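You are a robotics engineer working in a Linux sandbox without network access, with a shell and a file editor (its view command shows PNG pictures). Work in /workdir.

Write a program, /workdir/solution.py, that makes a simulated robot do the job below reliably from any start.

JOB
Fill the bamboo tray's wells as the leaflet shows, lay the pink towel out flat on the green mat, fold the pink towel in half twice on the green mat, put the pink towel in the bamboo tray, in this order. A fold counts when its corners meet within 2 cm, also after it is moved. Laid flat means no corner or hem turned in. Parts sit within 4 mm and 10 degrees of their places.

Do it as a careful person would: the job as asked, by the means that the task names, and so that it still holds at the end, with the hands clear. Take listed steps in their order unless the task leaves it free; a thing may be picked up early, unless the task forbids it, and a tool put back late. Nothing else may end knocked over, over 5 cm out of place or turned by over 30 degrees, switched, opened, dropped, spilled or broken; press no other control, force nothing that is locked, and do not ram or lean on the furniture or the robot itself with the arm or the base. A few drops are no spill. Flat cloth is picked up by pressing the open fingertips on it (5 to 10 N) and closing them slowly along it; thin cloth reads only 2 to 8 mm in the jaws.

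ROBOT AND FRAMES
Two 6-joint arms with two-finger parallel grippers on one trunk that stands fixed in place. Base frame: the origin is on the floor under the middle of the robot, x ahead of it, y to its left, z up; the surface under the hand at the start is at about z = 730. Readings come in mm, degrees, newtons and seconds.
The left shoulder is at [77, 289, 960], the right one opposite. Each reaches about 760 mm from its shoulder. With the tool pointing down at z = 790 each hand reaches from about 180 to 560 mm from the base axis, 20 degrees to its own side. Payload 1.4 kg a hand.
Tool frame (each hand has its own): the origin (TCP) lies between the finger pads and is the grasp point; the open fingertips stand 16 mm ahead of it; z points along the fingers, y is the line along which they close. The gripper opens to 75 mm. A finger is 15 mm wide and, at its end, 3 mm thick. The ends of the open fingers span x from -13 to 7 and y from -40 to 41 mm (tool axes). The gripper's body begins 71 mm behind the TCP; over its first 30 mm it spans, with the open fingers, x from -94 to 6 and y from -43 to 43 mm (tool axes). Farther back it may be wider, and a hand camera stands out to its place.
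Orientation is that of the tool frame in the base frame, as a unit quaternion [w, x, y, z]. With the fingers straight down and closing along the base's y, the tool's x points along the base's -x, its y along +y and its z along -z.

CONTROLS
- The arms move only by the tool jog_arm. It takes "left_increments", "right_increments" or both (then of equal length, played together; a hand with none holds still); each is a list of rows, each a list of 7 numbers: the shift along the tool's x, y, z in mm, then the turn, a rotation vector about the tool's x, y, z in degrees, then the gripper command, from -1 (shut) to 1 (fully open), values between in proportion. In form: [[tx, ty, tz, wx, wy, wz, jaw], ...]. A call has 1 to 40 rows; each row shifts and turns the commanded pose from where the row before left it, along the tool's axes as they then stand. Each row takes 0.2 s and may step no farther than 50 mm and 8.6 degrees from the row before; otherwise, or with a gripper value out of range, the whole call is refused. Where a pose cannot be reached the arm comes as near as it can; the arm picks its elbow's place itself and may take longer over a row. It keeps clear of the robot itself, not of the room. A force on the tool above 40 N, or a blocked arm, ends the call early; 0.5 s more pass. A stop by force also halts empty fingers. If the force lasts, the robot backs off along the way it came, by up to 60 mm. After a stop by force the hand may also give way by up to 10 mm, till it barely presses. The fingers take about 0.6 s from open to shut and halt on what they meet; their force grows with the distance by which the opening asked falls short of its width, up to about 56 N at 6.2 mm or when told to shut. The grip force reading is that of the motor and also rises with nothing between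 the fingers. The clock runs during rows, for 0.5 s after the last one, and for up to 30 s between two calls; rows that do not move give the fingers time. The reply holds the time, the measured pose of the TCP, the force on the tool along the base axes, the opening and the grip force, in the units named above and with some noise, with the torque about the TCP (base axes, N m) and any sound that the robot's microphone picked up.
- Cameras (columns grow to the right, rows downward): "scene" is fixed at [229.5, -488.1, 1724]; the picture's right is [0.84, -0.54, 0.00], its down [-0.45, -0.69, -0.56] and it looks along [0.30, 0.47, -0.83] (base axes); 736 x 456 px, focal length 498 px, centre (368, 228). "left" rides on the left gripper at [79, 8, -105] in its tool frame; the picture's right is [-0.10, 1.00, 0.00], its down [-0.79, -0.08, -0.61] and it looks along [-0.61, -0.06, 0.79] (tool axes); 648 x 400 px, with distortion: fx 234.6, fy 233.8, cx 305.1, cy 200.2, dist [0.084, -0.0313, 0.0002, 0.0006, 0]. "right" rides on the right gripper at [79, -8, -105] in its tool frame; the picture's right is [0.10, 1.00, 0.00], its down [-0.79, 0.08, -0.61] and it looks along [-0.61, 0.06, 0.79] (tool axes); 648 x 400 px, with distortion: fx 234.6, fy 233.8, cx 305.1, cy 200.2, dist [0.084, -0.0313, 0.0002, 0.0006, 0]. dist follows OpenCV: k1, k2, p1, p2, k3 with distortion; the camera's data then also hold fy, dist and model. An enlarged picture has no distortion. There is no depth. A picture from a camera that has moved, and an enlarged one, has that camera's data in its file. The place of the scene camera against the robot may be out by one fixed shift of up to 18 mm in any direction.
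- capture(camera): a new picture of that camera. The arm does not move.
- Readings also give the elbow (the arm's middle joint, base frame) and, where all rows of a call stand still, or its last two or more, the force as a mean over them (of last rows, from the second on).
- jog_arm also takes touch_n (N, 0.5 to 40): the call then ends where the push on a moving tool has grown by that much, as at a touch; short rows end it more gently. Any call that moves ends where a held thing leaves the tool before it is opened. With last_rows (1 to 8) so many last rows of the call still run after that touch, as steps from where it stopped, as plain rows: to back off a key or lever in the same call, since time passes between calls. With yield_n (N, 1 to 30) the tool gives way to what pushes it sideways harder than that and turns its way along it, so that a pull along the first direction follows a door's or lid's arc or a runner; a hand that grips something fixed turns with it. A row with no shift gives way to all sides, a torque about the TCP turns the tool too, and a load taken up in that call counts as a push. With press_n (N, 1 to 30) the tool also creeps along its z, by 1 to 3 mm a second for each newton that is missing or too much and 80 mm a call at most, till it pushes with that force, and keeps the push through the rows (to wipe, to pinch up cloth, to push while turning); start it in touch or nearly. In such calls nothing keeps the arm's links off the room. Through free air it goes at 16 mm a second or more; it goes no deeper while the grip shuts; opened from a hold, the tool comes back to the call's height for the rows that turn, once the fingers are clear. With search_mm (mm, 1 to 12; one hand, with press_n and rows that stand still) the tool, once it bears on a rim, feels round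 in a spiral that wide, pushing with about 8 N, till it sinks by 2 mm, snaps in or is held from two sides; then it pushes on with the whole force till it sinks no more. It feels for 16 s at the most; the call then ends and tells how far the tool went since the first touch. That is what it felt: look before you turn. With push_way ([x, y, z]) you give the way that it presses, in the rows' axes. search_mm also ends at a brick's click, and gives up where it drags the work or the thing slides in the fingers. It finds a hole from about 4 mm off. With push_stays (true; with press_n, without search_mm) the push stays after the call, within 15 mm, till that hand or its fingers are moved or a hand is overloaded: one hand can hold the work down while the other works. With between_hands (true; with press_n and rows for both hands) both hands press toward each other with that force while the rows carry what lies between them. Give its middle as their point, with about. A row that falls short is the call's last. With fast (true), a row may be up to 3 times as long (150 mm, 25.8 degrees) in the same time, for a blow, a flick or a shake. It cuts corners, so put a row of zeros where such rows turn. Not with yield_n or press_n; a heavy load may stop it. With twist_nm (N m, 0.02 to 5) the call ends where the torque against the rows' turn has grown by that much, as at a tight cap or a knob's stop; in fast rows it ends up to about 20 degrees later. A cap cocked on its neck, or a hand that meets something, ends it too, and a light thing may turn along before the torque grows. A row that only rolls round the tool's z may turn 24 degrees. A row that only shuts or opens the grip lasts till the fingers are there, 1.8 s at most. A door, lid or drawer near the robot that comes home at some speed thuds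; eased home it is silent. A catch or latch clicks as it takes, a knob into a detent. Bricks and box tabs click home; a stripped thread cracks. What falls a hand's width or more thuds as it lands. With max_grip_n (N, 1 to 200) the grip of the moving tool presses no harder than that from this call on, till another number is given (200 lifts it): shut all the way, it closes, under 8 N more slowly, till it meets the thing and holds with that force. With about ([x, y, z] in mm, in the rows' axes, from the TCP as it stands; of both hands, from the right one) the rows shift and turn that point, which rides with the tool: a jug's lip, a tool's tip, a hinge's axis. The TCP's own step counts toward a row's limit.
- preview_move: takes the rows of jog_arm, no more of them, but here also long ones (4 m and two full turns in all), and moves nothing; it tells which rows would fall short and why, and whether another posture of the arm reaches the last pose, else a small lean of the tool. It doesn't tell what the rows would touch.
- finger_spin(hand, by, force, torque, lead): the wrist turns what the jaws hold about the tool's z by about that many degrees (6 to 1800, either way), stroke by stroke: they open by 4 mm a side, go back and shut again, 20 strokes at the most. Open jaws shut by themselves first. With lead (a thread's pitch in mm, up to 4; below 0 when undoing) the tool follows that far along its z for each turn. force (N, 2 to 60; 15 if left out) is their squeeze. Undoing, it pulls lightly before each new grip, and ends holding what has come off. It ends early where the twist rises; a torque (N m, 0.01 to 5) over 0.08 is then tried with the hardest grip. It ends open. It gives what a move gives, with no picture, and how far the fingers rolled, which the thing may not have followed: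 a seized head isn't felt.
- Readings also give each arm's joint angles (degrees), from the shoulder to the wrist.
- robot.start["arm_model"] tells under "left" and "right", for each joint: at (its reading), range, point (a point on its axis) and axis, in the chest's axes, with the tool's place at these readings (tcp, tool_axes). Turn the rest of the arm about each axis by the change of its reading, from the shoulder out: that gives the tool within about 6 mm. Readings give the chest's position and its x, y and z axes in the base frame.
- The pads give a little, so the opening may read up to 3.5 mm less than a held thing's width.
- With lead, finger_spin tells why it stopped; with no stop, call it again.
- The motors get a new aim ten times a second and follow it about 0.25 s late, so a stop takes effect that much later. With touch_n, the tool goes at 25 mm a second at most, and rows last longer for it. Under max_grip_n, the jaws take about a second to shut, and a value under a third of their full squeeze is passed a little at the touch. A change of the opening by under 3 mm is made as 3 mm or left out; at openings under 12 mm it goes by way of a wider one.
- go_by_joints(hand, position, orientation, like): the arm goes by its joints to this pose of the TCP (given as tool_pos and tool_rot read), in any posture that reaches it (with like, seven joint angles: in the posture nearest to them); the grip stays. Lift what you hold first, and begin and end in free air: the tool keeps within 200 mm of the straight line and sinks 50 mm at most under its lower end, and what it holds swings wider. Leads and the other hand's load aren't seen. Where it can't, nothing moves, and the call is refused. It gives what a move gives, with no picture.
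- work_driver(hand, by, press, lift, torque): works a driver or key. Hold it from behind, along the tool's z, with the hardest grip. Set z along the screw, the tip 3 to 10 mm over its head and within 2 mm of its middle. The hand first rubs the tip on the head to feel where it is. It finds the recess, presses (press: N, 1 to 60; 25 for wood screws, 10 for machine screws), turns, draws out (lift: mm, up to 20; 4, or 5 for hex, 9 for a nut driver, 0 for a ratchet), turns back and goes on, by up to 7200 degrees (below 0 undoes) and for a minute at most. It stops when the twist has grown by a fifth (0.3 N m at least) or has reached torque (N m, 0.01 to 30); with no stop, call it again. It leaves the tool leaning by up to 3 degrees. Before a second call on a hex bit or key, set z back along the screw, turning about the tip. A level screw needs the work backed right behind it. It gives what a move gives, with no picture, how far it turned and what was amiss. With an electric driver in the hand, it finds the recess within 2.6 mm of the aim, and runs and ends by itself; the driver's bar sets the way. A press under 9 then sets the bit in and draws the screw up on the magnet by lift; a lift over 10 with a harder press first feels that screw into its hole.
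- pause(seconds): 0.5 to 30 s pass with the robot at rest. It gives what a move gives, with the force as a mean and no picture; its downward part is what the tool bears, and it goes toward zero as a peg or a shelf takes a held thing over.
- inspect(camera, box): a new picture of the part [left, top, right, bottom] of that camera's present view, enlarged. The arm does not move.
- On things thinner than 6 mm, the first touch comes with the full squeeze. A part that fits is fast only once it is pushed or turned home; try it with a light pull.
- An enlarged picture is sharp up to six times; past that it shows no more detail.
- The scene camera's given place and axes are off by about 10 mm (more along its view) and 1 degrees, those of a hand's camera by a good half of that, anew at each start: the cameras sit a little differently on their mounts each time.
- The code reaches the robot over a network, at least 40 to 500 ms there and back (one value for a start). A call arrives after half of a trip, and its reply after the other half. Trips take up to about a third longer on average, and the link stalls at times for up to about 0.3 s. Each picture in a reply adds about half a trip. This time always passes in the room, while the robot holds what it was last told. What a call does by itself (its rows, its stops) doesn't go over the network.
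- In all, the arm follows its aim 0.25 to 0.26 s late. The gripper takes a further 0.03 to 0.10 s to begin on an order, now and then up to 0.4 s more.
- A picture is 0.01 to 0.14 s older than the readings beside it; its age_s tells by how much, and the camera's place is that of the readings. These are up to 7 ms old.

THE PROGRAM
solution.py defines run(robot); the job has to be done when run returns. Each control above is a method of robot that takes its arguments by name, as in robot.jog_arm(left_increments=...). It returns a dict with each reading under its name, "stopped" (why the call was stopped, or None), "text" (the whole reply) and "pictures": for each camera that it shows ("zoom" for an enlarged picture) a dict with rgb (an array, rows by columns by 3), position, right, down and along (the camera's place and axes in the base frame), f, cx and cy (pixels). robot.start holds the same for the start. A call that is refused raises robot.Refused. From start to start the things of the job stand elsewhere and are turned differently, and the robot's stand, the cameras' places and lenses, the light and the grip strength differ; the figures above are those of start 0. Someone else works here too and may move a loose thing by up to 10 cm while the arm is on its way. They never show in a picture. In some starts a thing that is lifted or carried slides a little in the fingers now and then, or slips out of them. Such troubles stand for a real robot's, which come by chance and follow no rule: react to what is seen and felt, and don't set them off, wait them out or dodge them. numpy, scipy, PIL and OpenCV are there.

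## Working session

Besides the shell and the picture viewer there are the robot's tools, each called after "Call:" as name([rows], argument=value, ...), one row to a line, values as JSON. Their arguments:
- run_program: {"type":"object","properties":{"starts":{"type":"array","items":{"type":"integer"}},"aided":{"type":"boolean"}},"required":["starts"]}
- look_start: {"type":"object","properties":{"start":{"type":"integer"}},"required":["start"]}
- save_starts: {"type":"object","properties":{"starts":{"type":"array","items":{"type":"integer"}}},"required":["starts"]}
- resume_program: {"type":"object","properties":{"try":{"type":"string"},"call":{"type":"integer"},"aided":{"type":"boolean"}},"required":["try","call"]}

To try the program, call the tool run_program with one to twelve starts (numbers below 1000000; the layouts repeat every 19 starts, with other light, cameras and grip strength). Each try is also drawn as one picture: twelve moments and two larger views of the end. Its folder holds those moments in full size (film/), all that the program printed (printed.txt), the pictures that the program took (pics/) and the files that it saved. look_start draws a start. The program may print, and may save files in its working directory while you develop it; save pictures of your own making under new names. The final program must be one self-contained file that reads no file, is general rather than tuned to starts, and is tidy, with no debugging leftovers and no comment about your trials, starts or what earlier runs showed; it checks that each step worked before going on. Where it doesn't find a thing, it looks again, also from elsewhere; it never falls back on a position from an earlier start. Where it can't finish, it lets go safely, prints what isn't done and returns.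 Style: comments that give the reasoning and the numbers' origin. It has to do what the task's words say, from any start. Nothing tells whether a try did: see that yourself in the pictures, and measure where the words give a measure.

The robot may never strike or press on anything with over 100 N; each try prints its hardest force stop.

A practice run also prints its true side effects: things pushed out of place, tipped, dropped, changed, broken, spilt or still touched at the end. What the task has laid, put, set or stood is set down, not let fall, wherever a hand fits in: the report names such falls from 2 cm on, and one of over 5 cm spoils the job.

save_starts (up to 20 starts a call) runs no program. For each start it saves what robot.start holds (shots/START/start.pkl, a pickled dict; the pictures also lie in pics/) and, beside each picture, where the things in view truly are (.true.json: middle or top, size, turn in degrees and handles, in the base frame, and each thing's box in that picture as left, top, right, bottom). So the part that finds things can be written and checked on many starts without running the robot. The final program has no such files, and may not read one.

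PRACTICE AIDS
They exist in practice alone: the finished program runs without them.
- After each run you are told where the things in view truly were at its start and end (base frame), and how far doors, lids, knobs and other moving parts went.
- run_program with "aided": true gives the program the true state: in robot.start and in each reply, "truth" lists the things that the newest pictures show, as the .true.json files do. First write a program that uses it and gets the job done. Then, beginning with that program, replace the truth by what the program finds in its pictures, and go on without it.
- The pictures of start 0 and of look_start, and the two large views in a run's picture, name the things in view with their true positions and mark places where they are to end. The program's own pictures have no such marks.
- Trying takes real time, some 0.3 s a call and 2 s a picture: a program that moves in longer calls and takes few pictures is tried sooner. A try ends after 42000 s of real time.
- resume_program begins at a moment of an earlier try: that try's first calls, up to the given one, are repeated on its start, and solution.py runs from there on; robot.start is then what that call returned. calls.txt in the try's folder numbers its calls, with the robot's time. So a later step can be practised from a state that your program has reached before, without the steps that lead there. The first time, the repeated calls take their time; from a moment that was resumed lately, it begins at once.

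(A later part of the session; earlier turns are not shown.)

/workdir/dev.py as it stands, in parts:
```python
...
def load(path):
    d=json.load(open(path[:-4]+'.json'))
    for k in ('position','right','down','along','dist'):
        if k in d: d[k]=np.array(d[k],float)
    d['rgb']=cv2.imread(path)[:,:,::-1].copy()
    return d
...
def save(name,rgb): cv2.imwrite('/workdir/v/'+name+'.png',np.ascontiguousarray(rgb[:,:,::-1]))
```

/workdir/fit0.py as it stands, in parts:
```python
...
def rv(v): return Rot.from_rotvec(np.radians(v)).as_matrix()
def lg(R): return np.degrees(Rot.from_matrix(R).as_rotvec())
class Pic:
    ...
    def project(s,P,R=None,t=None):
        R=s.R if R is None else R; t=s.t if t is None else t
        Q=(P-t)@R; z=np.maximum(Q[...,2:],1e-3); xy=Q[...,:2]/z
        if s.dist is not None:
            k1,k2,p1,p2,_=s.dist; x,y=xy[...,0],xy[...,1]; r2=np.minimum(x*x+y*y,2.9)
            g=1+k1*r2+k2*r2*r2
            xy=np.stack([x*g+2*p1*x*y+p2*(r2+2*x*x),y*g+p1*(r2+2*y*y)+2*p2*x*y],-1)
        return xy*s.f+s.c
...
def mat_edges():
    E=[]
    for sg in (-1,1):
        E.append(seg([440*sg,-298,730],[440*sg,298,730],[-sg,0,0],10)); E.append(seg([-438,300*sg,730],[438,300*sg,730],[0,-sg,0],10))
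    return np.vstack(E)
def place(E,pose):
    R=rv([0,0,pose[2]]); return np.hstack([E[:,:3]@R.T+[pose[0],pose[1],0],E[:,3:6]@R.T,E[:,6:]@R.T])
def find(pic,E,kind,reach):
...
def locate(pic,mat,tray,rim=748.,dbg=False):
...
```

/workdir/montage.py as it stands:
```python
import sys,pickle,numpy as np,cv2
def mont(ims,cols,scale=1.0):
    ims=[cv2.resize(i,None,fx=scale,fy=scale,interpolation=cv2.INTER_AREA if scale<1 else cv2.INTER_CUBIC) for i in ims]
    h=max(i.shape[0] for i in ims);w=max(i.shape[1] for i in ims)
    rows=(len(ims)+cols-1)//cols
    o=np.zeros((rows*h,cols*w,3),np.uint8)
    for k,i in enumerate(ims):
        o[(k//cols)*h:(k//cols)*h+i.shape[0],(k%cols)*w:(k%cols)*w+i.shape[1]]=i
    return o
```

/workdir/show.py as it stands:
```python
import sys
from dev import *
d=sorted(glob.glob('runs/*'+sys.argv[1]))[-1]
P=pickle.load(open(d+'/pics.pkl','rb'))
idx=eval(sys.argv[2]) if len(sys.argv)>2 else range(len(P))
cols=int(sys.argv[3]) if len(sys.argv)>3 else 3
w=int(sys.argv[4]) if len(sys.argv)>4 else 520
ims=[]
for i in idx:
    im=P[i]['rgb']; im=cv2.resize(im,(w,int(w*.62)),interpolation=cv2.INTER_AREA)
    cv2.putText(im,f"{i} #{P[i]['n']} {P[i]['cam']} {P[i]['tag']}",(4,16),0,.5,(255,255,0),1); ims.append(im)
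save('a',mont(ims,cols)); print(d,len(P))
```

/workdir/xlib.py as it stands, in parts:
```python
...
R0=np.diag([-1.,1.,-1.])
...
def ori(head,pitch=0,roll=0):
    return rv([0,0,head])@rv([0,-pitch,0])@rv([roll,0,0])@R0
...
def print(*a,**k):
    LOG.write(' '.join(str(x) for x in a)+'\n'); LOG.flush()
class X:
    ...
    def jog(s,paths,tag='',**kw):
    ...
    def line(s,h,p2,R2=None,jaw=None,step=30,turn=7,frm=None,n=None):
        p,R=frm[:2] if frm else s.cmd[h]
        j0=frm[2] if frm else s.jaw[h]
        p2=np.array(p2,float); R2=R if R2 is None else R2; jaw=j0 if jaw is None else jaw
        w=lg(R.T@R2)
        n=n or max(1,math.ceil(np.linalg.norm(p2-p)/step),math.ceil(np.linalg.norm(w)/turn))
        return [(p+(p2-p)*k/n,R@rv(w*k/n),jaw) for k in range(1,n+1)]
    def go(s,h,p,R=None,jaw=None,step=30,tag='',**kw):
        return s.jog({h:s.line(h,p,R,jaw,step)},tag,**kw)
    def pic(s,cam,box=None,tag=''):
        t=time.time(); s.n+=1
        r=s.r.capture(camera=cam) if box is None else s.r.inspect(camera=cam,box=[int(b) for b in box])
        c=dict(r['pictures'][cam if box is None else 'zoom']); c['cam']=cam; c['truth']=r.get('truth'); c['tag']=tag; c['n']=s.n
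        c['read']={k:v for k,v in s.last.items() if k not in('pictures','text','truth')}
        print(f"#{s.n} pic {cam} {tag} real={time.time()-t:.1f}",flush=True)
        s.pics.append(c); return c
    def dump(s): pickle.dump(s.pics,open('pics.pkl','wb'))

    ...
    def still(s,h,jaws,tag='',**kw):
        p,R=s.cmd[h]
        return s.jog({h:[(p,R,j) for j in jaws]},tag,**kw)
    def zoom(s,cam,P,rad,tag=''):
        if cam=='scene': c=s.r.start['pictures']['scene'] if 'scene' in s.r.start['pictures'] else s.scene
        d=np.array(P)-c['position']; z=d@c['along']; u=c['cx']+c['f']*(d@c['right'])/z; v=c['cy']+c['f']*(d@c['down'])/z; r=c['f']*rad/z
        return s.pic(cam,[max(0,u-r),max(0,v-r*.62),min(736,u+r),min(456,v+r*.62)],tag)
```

View /workdir/v/a.png

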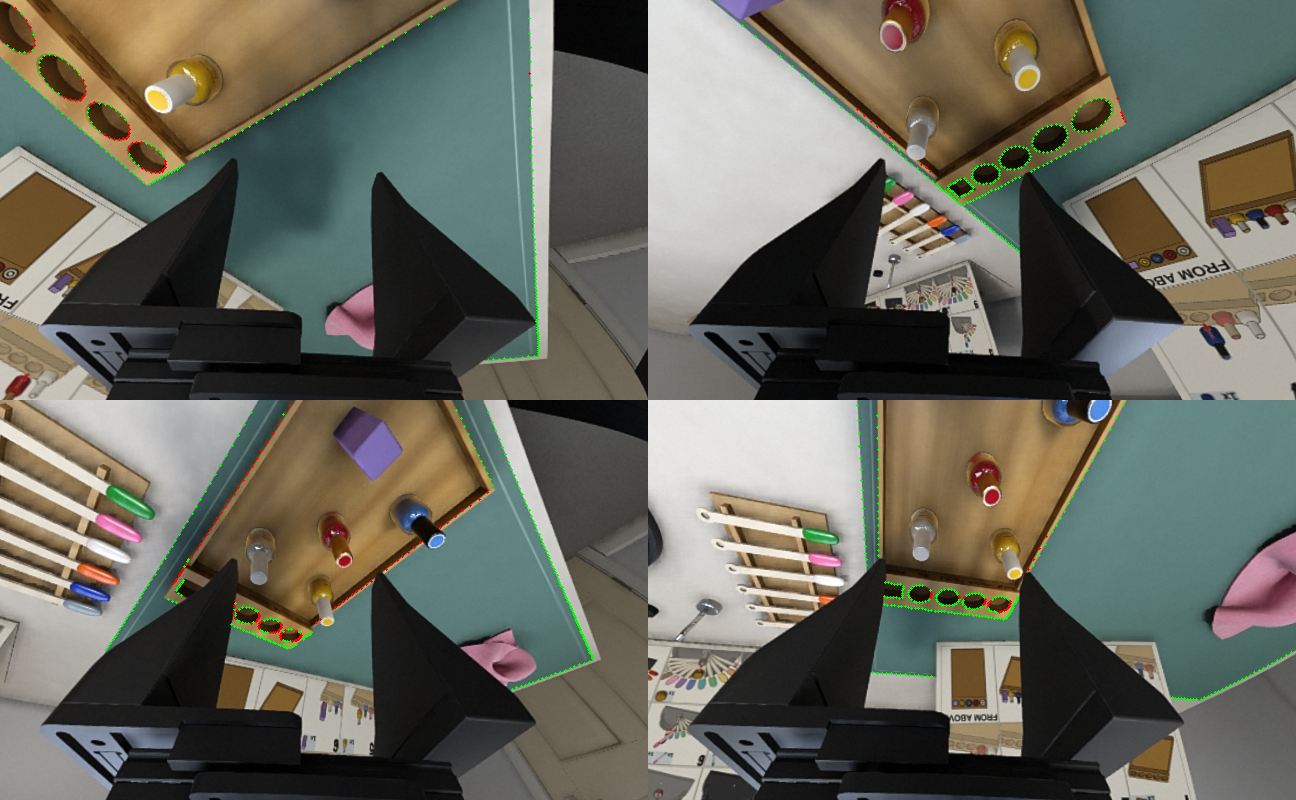

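```bash
cd /workdir; cat > t2.py <<'E'
from dev import *
from fit0 import *
import fit0,sys
from scipy.sparse import lil_matrix
names='rim top r h wv pitch hw hl foot matw matl sq_u f k1 cx cy'.split()
g0=np.array([745,756,17.3,14,136,40,100,165,730,440,300,80,1,0,0,0.]); sg0=np.array([9,2,2,2,2,1,1,1,1,.01,.01,1,.02,.02,3,3])
def model(g,eye):
    rim,top,r,h,wv,pitch,hw,hl,foot,mw,ml,su=g[:12]
    E=[]
    def seg2(a,b,inw,n):
        a,b=np.array(a,float),np.array(b,float);k=(np.arange(n)+.5)[:,None]/n
        return np.hstack([a+(b-a)*k,np.tile((b-a)/np.linalg.norm(b-a),(n,1)),np.tile(inw,(n,1))])
    for sg in (-1,1):
        out=sg*eye[0]>100
        E+=[seg2([hw*sg,-163,foot if out else rim],[hw*sg,90,foot if out else rim],[-sg,0,0],32),seg2([hw*sg,109,foot if out else top],[hw*sg,163,foot if out else top],[-sg,0,0],12)]
    z=foot if eye[1]>165 else top; E.append(seg2([-98,hl,z],[98,hl,z],[0,-1,0],40))
    z=foot if eye[1]<-165 else rim; E.append(seg2([-98,-hl,z],[98,-hl,z],[0,1,0],25))
    W=[]; a=np.arange(24)*np.pi/12; c,s_,o=np.cos(a),np.sin(a),0*a
    for u in (-2,-1,0,1): W.append(np.stack([u*pitch+r*c,wv+r*s_,top+o,-s_,c,o,-c,-s_,o],1))
    for sg in (-1,1): W+=[seg2([su+sg*h,124,top],[su+sg*h,148,top],[-sg,0,0],6),seg2([68,wv+sg*h,top],[92,wv+sg*h,top],[0,-sg,0],6)]
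    return np.vstack(E),np.vstack(W)
ALL={}
for run,mat,tray in (('003_start0',(560,65,90),(450,-255,-90)),('003_start4',(510,15,90),(425,-244,-175))):
    PP=pickle.load(open(f'runs/{run}/pics.pkl','rb'))
    for cam in ('right',):
        pics=[]
        for c in PP:
            if c['cam']!=cam: continue
            p=Pic(c); p.c0=c; p.R0,p.t0=p.R.copy(),p.t.copy(); pics.append(p); p.x=locate(p,mat,tray,745)[0]
        med=np.median([p.x for p in pics],0)
        for p in pics:
            p.R,p.t=p.R0@rv(med[3:]),p.t0+med[:3]; locate(p,mat,tray,745)
        g=g0.copy(); tr=np.array(tray,float); f0,c0,d0=pics[0].f.copy(),pics[0].c.copy(),np.array(pics[0].dist)
        for it in range(3):
            for p in pics:
                p.eye=rv([0,0,-tr[2]])@(p.t-[tr[0],tr[1],0]); E,W=model(g,p.eye)
                p.obs=[find(p,e,k,3) for e,k in ((place(mat_edges(),mat),'mat'),(place(E,tr),'tray'),(place(W,tr),'well'))]
            def res(x):
                gg=x[:16];t=x[16:19];out=[(gg-g0)/sg0*.3]
                for i,p in enumerate(pics):
                    y=x[19+6*i:25+6*i]; E,W=model(gg,p.eye); p.f=f0*gg[12]; p.c=c0+gg[14:16]; p.dist=d0+[gg[13],0,0,0,0]
                    for e,(idx,u,n,q) in zip((place(mat_edges(),mat),place(E,t),place(W,t)),p.obs):
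                        out.append(((p.project(e[idx,:3],p.R@rv(y[3:]),p.t+y[:3])-u)*n).sum(1))
                    out.append(y/30)
                return np.concatenate(out)
            x=np.r_[g,tr,np.zeros(6*len(pics))]
            sp=lil_matrix((len(res(x)),len(x))); sp[:,:19]=1; k=16
            for i,p in enumerate(pics):
                m=sum(len(o[0]) for o in p.obs)+6; sp[k:k+m,19+6*i:25+6*i]=1;k+=m
            from scipy.optimize._numdiff import approx_derivative,group_columns
            gr=group_columns(sp)
            o=least_squares(res,x,jac=lambda x:approx_derivative(res,x,sparsity=(sp,gr),method='2-point',abs_step=1e-5).toarray(),loss='cauchy',f_scale=.5,x_scale='jac',max_nfev=12); g=o.x[:16];tr=o.x[16:19]; res(o.x)
            for i,p in enumerate(pics):
                y=o.x[19+6*i:25+6*i]; p.R,p.t=p.R@rv(y[3:]),p.t+y[:3]
        print(run,dict(zip(names,np.round(g,3).tolist())),np.round(tr,2),np.median(abs(o.fun)))
        ALL[run,cam]=[(p.c0['read'],p.R0,p.t0,p.R,p.t) for p in pics]
        for p in pics: print(np.round(p.t-p.t0,1),np.round(lg(p.R0.T@p.R),1),p.c0['read'][cam+'_joint angles'])
pickle.dump(ALL,open('poses.pkl','wb'))
E
time python3 t2.py
```

```text
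003_start0 {'rim': 740.334, 'top': 755.4, 'r': 16.753, 'h': 13.337, 'wv': 135.77, 'pitch': 39.848, 'hw': 101.807, 'hl': 165.444, 'foot': 744.872, 'matw': 440.0, 'matl': 300.0, 'sq_u': 78.146, 'f': 0.996, 'k1': 0.001, 'cx': -0.846, 'cy': -1.146} [ 449.41 -255.88  -90.36] 0.17198379695156488
[ 6.  12.1 -7.8] [ 1.  -1.1 -2. ] [27.8, 37.0, 0.0, 82.3, 57.7, 91.0, -25.5]
[ 5.8 12.1 -7.7] [ 0.9 -1.1 -2.1] [27.8, 37.3, 0.0, 81.3, 59.9, 91.0, -26.1]
[ 5.8 12.5 -8.8] [ 1.1 -1.  -2.1] [27.9, 37.9, 0.0, 81.4, 59.6, 91.0, -25.9]
[ 7.2 -6.6 -8.6] [-0.7 -0.5 -1.5] [4.5, 34.5, 0.0, 78.6, 59.9, 96.9, 49.7]
[ 11.8   1.5 -11.2] [-0.5 -1.1 -1.8] [19.6, 32.0, 0.0, 88.4, 62.3, 91.5, 21.0]
[ 10.4  -3.3 -14.1] [-0.6 -0.8 -1.9] [-4.2, 10.6, 0.0, 109.2, 54.1, 83.0, 15.9]
[  8.6  -1.5 -11.6] [-0.8 -0.8 -1.8] [8.5, 52.0, 0.0, 49.6, 73.1, 81.3, 27.6]
[  8.4  -1.4 -12.3] [-0.7 -0.9 -1.9] [8.6, 52.6, 0.0, 48.9, 76.6, 81.3, 27.9]
[  8.7   0.6 -13.2] [-0.6 -1.  -2. ] [8.6, 53.1, 0.0, 48.4, 76.0, 81.2, 29.1]
[-83.   -4.3 -98.6] [-15.7  -5.6  -7.4] [-3.7, 28.2, 0.0, 87.0, 65.2, 79.5, -37.7]
[ 10.4  -6.1 -10.1] [-1.1 -0.9 -1.4] [8.8, 1.4, 0.0, 124.4, 44.6, 91.1, 49.4]
[10.  4. -9.] [ 0.2 -0.9 -2. ] [0.0, 28.3, 0.0, 82.7, 63.5, 84.7, -4.7]
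[  7.6   8.9 -10.6] [ 0.2 -1.3 -2.2] [23.8, 23.7, 0.0, 93.5, 64.9, 84.4, -11.9]
[  7.4   8.9 -10.3] [ 0.3 -1.3 -2.2] [23.9, 23.5, 0.0, 93.2, 66.4, 84.4, -12.2]
[  7.2   9.8 -10.9] [ 0.4 -1.2 -2.3] [24.0, 24.0, 0.0, 93.1, 65.9, 84.4, -12.0]
[ 6.4 10.4 -7. ] [ 1.2 -0.7 -1.6] [-3.9, 5.7, 0.0, 111.5, 54.9, 81.7, -46.3]
[ 7.3  7.2 -8.8] [ 0.2 -0.7 -1.8] [-5.0, 8.3, 0.0, 112.6, 47.5, 86.3, -35.1]
[  4.2  10.8 -10.6] [ 0.6 -1.1 -2.2] [22.6, 19.8, 0.0, 96.4, 64.1, 90.8, -33.6]
[ 7.1 -6.1 -8.6] [-0.8 -0.5 -1.5] [2.3, 32.3, 0.0, 81.2, 55.2, 90.4, 47.3]
[ 7.  -6.2 -8.5] [-0.8 -0.4 -1.5] [2.2, 32.4, 0.0, 80.7, 55.6, 90.4, 48.4]
[ 8.1 -5.6 -8.9] [-0.8 -0.8 -1.5] [2.4, 32.6, 0.0, 80.9, 55.0, 90.8, 49.6]
[ 8.9 -3.6 -8.7] [-1.2 -0.5 -1.2] [20.0, 44.5, 0.0, 59.0, 71.1, 100.1, 44.1]
[ 9.9 -5.7 -7.5] [-0.1 -1.1 -1.6] [-5.0, 44.1, 0.0, 57.3, 77.0, 95.1, 27.9]
[  4.4  -9.3 -11.8] [-0.9 -0.6 -1.4] [-4.8, 37.0, 0.0, 78.1, 67.1, 91.8, 43.1]
003_start4 {'rim': 748.925, 'top': 755.248, 'r': 16.78, 'h': 13.385, 'wv': 134.631, 'pitch': 39.822, 'hw': 98.009, 'hl': 163.861, 'foot': 729.755, 'matw': 440.0, 'matl': 300.0, 'sq_u': 77.72, 'f': 0.996, 'k1': -0.001, 'cx': -1.368, 'cy': -1.915} [ 423.34 -245.36 -174.82] 0.15729584408635194
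[ -3.6 -16.9   9.2] [-0.   0.8  2.5] [30.8, 33.4, 0.0, 88.1, 55.6, 91.1, -22.5]
[ -3.8 -17.5   9.7] [0.1 0.9 2.5] [30.9, 33.5, 0.0, 87.5, 57.7, 91.1, -23.1]
[ -3.2 -16.9   9.1] [0.2 0.9 2.5] [31.0, 34.4, 0.0, 87.1, 57.4, 91.1, -22.9]
[-12.5   0.3   9.6] [2.1 0.6 1.3] [6.4, 29.2, 0.0, 87.0, 57.0, 97.2, 51.8]
[-7.3 -7.4 11.1] [1.1 0.5 2.3] [22.6, 27.3, 0.0, 95.1, 59.9, 91.3, 23.4]
[-10.2  -4.1  10.3] [1.1 0.6 2.6] [-2.2, 5.4, 0.0, 115.5, 52.7, 83.4, 17.6]
[-12.8  -9.4  10.5] [1.  0.9 1.7] [10.3, 44.7, 0.0, 63.0, 67.8, 81.5, 29.7]
[-12.9  -7.7  10.8] [1.1 0.6 1.6] [10.3, 44.8, 0.0, 62.2, 70.2, 81.4, 29.8]
[-12.5  -6.3  10.3] [1.2 0.4 1.6] [10.5, 45.1, 0.0, 62.8, 69.4, 81.4, 30.8]
[ -8.8 -11.2   7.2] [-1.1  0.6  2.6] [-2.3, 22.6, 0.0, 95.6, 61.8, 79.7, -36.3]
[-9.6 -2.4 13.3] [2.5 0.1 1.7] [12.6, -4.0, 0.0, 129.7, 44.4, 91.8, 53.1]
[-10.3  -7.7   8.2] [0.1 0.9 2.7] [1.8, 22.8, 0.0, 91.0, 60.3, 85.1, -2.6]
[ -4.5 -14.9  11.2] [0.2 0.6 2.5] [27.2, 19.8, 0.0, 99.2, 62.8, 84.4, -8.9]
[ -4.7 -14.9  11.7] [0.4 0.8 2.4] [27.2, 19.9, 0.0, 98.7, 64.1, 84.4, -9.3]
[ -4.4 -14.8  11.1] [0.4 0.7 2.5] [27.3, 20.5, 0.0, 98.6, 63.7, 84.4, -8.9]
[ -9.  -11.4   6.2] [-1.1  0.3  2.7] [-1.9, -0.1, 0.0, 118.0, 53.8, 82.4, -44.3]
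[-9.8 -8.9  7.1] [-0.8  1.1  2.4] [-3.4, 3.0, 0.0, 118.8, 46.7, 86.5, -33.1]
[ -3.6 -10.8   8.6] [-0.6  0.7  2.3] [25.9, 16.5, 0.0, 101.4, 62.5, 90.7, -30.4]
[-13.5  -0.1  10.3] [1.9 0.5 1.2] [4.1, 26.8, 0.0, 89.8, 52.0, 90.8, 49.0]
[-13.3  -0.1  10.3] [1.9 0.5 1.4] [4.0, 26.9, 0.0, 89.1, 52.6, 90.8, 50.2]
[-13.   -0.   10.1] [1.8 0.3 1.4] [4.0, 27.1, 0.0, 89.0, 52.2, 91.2, 51.2]
[-11.4  -0.8   7.7] [1.8 0.2 1.4] [22.4, 39.1, 0.0, 68.3, 67.7, 100.2, 46.3]
[-11.6   0.4   9.3] [0.7 0.6 2.3] [-4.1, 36.5, 0.0, 70.4, 71.7, 95.1, 28.8]
[-9.4 -0.7 11.6] [1.7 0.6 1.9] [-3.6, 31.4, 0.0, 87.5, 63.4, 91.7, 44.4]
real	0m31.889s
user	0m42.805s
sys	0m0.254s
```

```bash
cd /workdir; cat > exp.py <<'E'
def run(robot):
    x=X(robot)
    T={t['name']:t for t in robot.start['truth'] if 'centre' in t}
    try:
        x.jog({'left':x.line('left',[200,500,950],ori(50,10)),'right':x.line('right',[150,-600,950],ori(-60,10))})
        x.pic('scene')
        tr=np.array(T['bamboo tray']['centre'])
        x.zoom('scene',tr,230)
        for d in ([136,60,10],[136,-60,10],[-150,80,0],[-150,-80,0]): x.zoom('scene',tr+d,75)
        for n in ('base coat bottle','gloss coat bottle','colour coat bottle'): x.zoom('scene',T[n]['centre'],80)
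        b=np.array(T['nail oil bottle']['centre'])
        x.go('right',[b[0],b[1],880],ori(0,0),step=40); x.pic('right'); x.pic('right',[195,40,415,176])
        x.go('right',[b[0],b[1],830]); x.pic('right'); x.pic('right',[195,80,415,216])
        x.go('right',[b[0],b[1],803],step=10); x.pic('right'); x.pic('right',[195,80,415,216])
        x.still('right',[-1],max_grip_n=25); x.pic('right',[195,80,415,216])
        x.go('right',[b[0],b[1],840],step=10); x.pic('right'); x.pic('right',[195,80,415,216])
        x.go('right',[tr[0]+136,tr[1]-40,840],step=10); x.pic('right'); x.pic('right',[195,80,415,216])
        x.go('right',[tr[0]+136,tr[1]-40,828],step=5); x.pic('right',[145,40,465,238])
    finally: x.dump()
E
cat xlib.py exp.py > solution.py
```

```text
(no output)
```

Call:
run_program(starts=[13], aided=true)

```text
start 13: the program ran to its end; ended at 21 s after 29 calls; force stops 0; side effects: mani oil is still touched; picture: runs/006_start13/film.png
truly, at the start (base frame, mm): base coat bottle middle [385.0, -305.0, 772.0], turned -90.0 degrees; colour coat bottle middle [320.0, -255.0, 772.0], turned -90.0 degrees; gloss coat bottle middle [255.0, -205.0, 772.0], turned -90.0 degrees; nail oil bottle middle [390.0, -205.0, 772.0], turned -90.0 degrees; sanding block middle [250.0, -303.0, 772.0], turned -90.0 degrees; pink towel middle [364.0, 247.0, 754.0], its own corners [[390.0, 349.0, 733.0], [308.0, 241.0, 733.0], [270.0, 169.0, 733.0], [502.0, 301.0, 733.0]], 26% lying open; green mat top [460.0, 65.0, 730.0], turned 90.0 degrees; bamboo tray top [324.0, -255.0, 735.0], turned -90.0 degrees; bamboo tray middle [350.0, -255.0, 743.0], turned -90.0 degrees; leaflet middle [680.0, -93.0, 863.0], turned -82.0 degrees; swatch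 stick middle [424.0, -468.0, 748.0], turned 89.0 degrees; swatch stick middle [458.0, -468.0, 748.0], turned 90.0 degrees; swatch stick middle [492.0, -468.0, 748.0], turned 91.0 degrees
truly, at the end (base frame, mm): base coat bottle middle [385.0, -305.0, 772.0], turned -90.0 degrees; colour coat bottle middle [320.0, -255.0, 772.0], turned -90.0 degrees; gloss coat bottle middle [255.0, -205.0, 772.0], turned -90.0 degrees; nail oil bottle middle [487.0, -296.0, 799.0], turned -92.0 degrees; sanding block middle [250.0, -303.0, 772.0], turned -90.0 degrees; pink towel middle [364.0, 247.0, 754.0], its own corners [[390.0, 349.0, 733.0], [308.0, 241.0, 733.0], [270.0, 169.0, 733.0], [502.0, 301.0, 733.0]], 26% lying open; green mat top [460.0, 65.0, 730.0], turned 90.0 degrees; bamboo tray top [324.0, -255.0, 735.0], turned -90.0 degrees; bamboo tray middle [350.0, -255.0, 743.0], turned -90.0 degrees; swatch stick middle [492.0, -468.0, 748.0], turned 91.0 degrees; swatch stick middle [458.0, -468.0, 748.0], turned 90.0 degrees; swatch stick middle [529.0, -468.0, 748.0], turned 89.0 degrees; swatch stick middle [424.0, -468.0, 748.0], turned 89.0 degrees; swatch stick middle [563.0, -468.0, 748.0], turned 90.0 degrees; stick rest middle [510.0, -470.0, 737.0], turned -90.0 degrees; swatch stick middle [597.0, -468.0, 748.0], turned 91.0 degrees
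```

```bash
cd /workdir; python3 show.py start13 '[1,2,3,4,6,7,13,14,15,17,18,20]' 3 620; grep -v ' pic ' $(ls -d runs/*start13|tail -1)/log.txt
```

```text
runs/006_start13 21
#1  t=4.0 real=3.0 left pos=[198.8 498.  948.4] err=[-1.2 -2.  -1.6] rot=[-0.3  0.3  0.6] F=[-0.3, -2.3, -1.6] w=74.9 g=0.1 
#1  t=4.0 real=3.0 right pos=[ 147.8 -598.3  949.3] err=[-2.2  1.7 -0.7] rot=[-0.   0.7 -0.5] F=[0.0, 2.6, -0.7] w=74.9 g=0.0 
#11  t=7.7 real=2.1 right pos=[ 393.9 -206.9  880.2] err=[ 3.9 -1.9  0.2] rot=[-0.  -1.3  0.2] F=[-2.4, -0.7, -0.3] w=74.9 g=0.1 
#14  t=8.8 real=0.7 right pos=[ 386.3 -207.9  832.8] err=[-3.7 -2.9  2.8] rot=[-0.5  0.8  0.3] F=[-0.9, 0.2, 1.2] w=74.9 g=0.1 
#17  t=10.2 real=0.9 right pos=[ 388.4 -207.2  805.5] err=[-1.6 -2.2  2.5] rot=[-0.3  0.2  0.3] F=[-0.4, 0.1, 0.5] w=74.9 g=0.0 
#20  t=14.1 real=3.3 right pos=[ 389.8 -206.2  803.9] err=[-0.2 -1.2  0.9] rot=[-0.2 -0.   0.2] F=[0.5, 0.5, 1.3] w=15.4 g=21.2 
#22  t=15.6 real=1.8 right pos=[ 392.5 -204.9  837.2] err=[ 2.5  0.1 -2.8] rot=[-0.1 -0.3  0.3] F=[0.7, -0.6, -3.1] w=15.4 g=21.3 
#25  t=19.1 real=4.1 right pos=[ 490.  -295.7  841. ] err=[ 4.  -0.7  1. ] rot=[-0.3 -0.8 -0.7] F=[-4.3, -0.6, -0.4] w=15.4 g=21.5 
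#28  t=20.4 real=1.5 right pos=[ 486.4 -295.7  830.2] err=[ 0.4 -0.7  2.2] rot=[-0.3  0.3 -0.6] F=[0.2, 0.3, 0.7] w=15.4 g=21.4 
```

View /workdir/v/a.png

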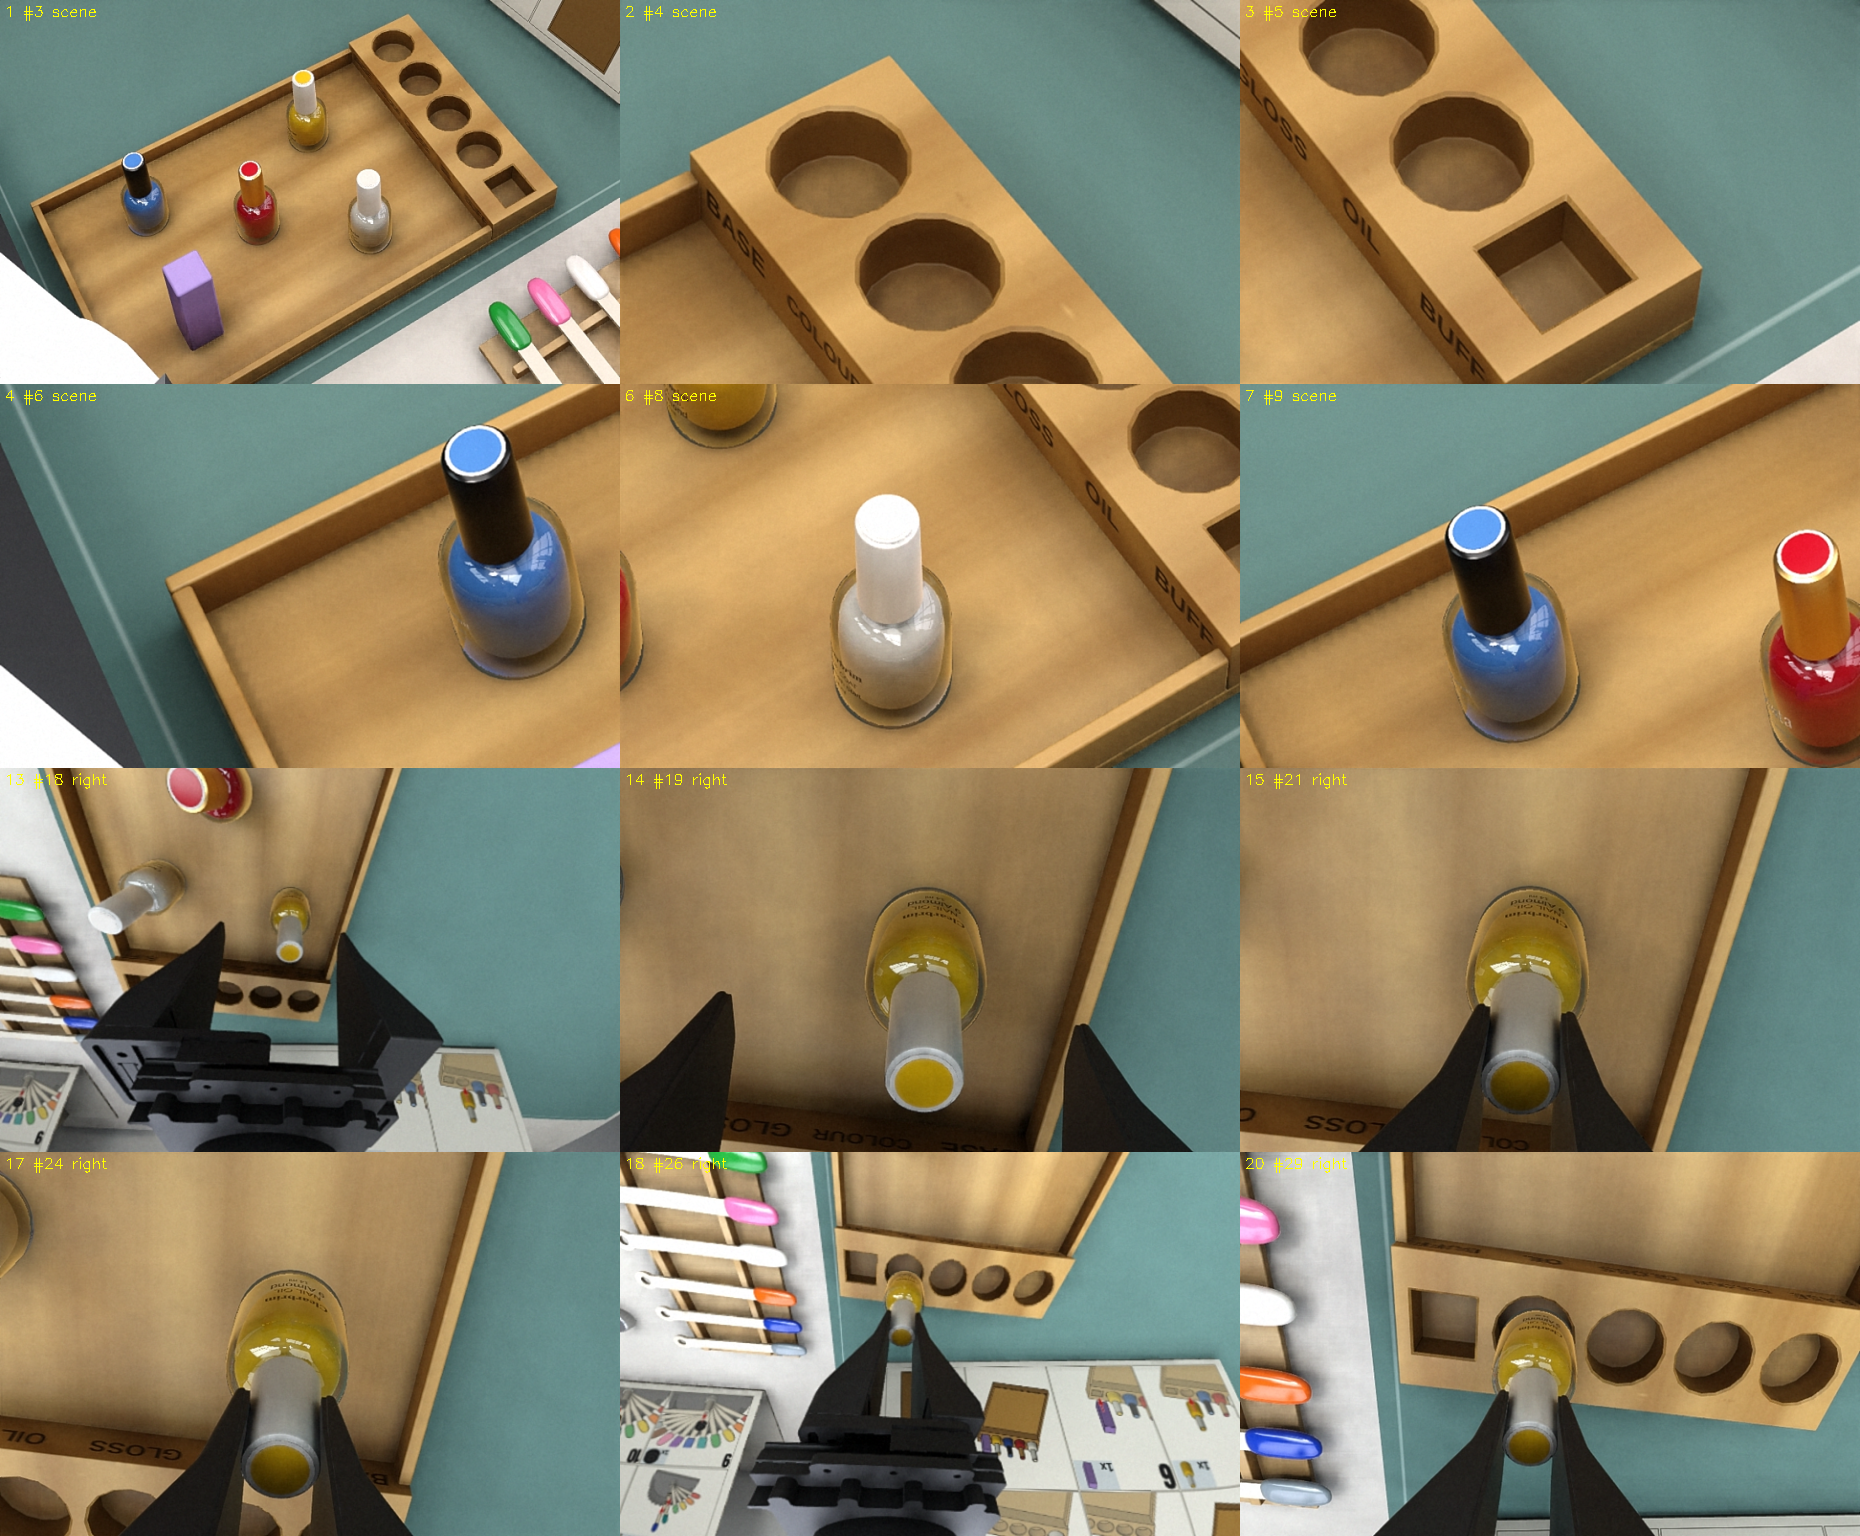

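```bash
cd /workdir; cat > t3.py <<'E'
from dev import *
from fit0 import *
from scipy.sparse import lil_matrix
from scipy.optimize._numdiff import approx_derivative,group_columns
names='rim top r h wv pitch hw hl foot wu sq_u'.split()
g0=np.array([747,756,17.3,14,136,40,100,165,730,0,79.]); sg0=np.array([9,2,2,2,2,1,1,1,1,2,3])
src=open('t2.py').read(); src=src[src.index('def model'):src.index('ALL={}')].replace('rim,top,r,h,wv,pitch,hw,hl,foot,mw,ml,su=g[:12]','rim,top,r,h,wv,pitch,hw,hl,foot,wu,su=g').replace('u*pitch+r*c','wu+u*pitch+r*c'); exec(src)
mat,tray=(460,65,90),(350,-255,-90)
PP=pickle.load(open('runs/006_start13/pics.pkl','rb'))
groups=[[0,1,2,3,4,5],[9,10],[11,12],[13,14],[18,19],[20]]
G=[]
for g in groups:
    ps=[Pic(PP[i]) for i in g]
    if len(g)==1:
        ps[0].R,ps[0].t=ps[0].R@rv(x0[3:]),ps[0].t+x0[:3]
    else:
        x0=locate(ps[0],mat,tray,747)[0]; print(np.round(x0,1))
    for p in ps: p.R,p.t=ps[0].R,ps[0].t
    G.append(ps)
g=g0.copy(); tr=np.array(tray,float); n=len(g)
for it in range(4):
    for ps in G:
        for p in ps:
            p.eye=rv([0,0,-tr[2]])@(p.t-[tr[0],tr[1],0]); E,W=model(g,p.eye); rc=(8,6,4,3)[it]*(1 if p.dist is not None else 1.5)
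            p.obs=[find(p,e,k,rc) for e,k in ((place(mat_edges(),mat),'mat'),(place(E,tr),'tray'),(place(W,tr),'well'))]
    def res(x):
        gg=x[:n];t=x[n:n+3];out=[(gg-g0)/sg0*.3]
        for i,ps in enumerate(G):
            y=x[n+3+6*i:n+9+6*i]
            for p in ps:
                E,W=model(gg,p.eye)
                for e,(idx,u,nn,q) in zip((place(mat_edges(),mat),place(E,t),place(W,t)),p.obs):
                    out.append(((p.project(e[idx,:3],p.R@rv(y[3:]),p.t+y[:3])-u)*nn).sum(1))
            out.append(y/30)
        return np.concatenate(out)
    o=least_squares(res,np.r_[g,tr,np.zeros(6*len(G))],loss='cauchy',f_scale=(2,1.5,1,.6)[it],x_scale='jac',max_nfev=12); g=o.x[:n];tr=o.x[n:n+3]
    for i,ps in enumerate(G):
        y=o.x[n+3+6*i:n+9+6*i]
        for p in ps: p.R,p.t=p.R@rv(y[3:]),p.t+y[:3]
    print(dict(zip(names,np.round(g,2).tolist())),np.round(tr,2),np.median(abs(o.fun)))
pickle.dump({i:(ps[0].R,ps[0].t) for gi,ps in zip(groups,G) for i in gi},open('poses13.pkl','wb'))
ims=[]
for p in (G[0][1],G[0][3],G[1][0],G[5][0]):
    im=p.rgb.copy(); E,W=model(g,p.eye)
    for u in p.project(np.vstack([place(E,tr),place(W,tr)])[:,:3]):
        if abs(u).max()<2000: cv2.circle(im,tuple(int(round(v)) for v in u),1,(0,0,255),-1)
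    ims.append(im)
save('a',mont(ims,2))
E
time python3 t3.py
```

```text
[ 6.5  1.4 12.  -0.3  0.6  1. ]
[ 0.4  3.   7.3  0.2  1.5 -2.2]
[ 2.5  1.9  8.1  0.8  1.6 -2.1]
[ 0.6  2.7  7.4  0.3  1.3 -2.2]
[ 8.2  6.  15.4  2.7  1.6 -1.5]
{'rim': 749.22, 'top': 755.5, 'r': 16.9, 'h': 13.69, 'wv': 136.16, 'pitch': 40.18, 'hw': 101.08, 'hl': 165.93, 'foot': 730.79, 'wu': 2.29, 'sq_u': 81.14} [ 349.92 -254.08  -89.86] 0.3720885372410432
{'rim': 749.25, 'top': 755.59, 'r': 16.86, 'h': 13.57, 'wv': 135.97, 'pitch': 40.04, 'hw': 100.26, 'hl': 165.59, 'foot': 730.3, 'wu': 2.49, 'sq_u': 80.75} [ 347.53 -254.6   -90.07] 0.292420694036129
{'rim': 749.27, 'top': 755.44, 'r': 16.83, 'h': 13.53, 'wv': 136.1, 'pitch': 39.97, 'hw': 100.09, 'hl': 165.64, 'foot': 730.13, 'wu': 2.51, 'sq_u': 80.72} [ 348.74 -254.84  -90.08] 0.27957970603781024
{'rim': 749.32, 'top': 755.43, 'r': 16.8, 'h': 13.51, 'wv': 135.92, 'pitch': 39.93, 'hw': 99.98, 'hl': 165.44, 'foot': 730.11, 'wu': 2.5, 'sq_u': 80.7} [ 349.17 -254.91  -90.09] 0.25498029813278167
real	0m13.374s
user	0m16.955s
sys	0m0.080s
```

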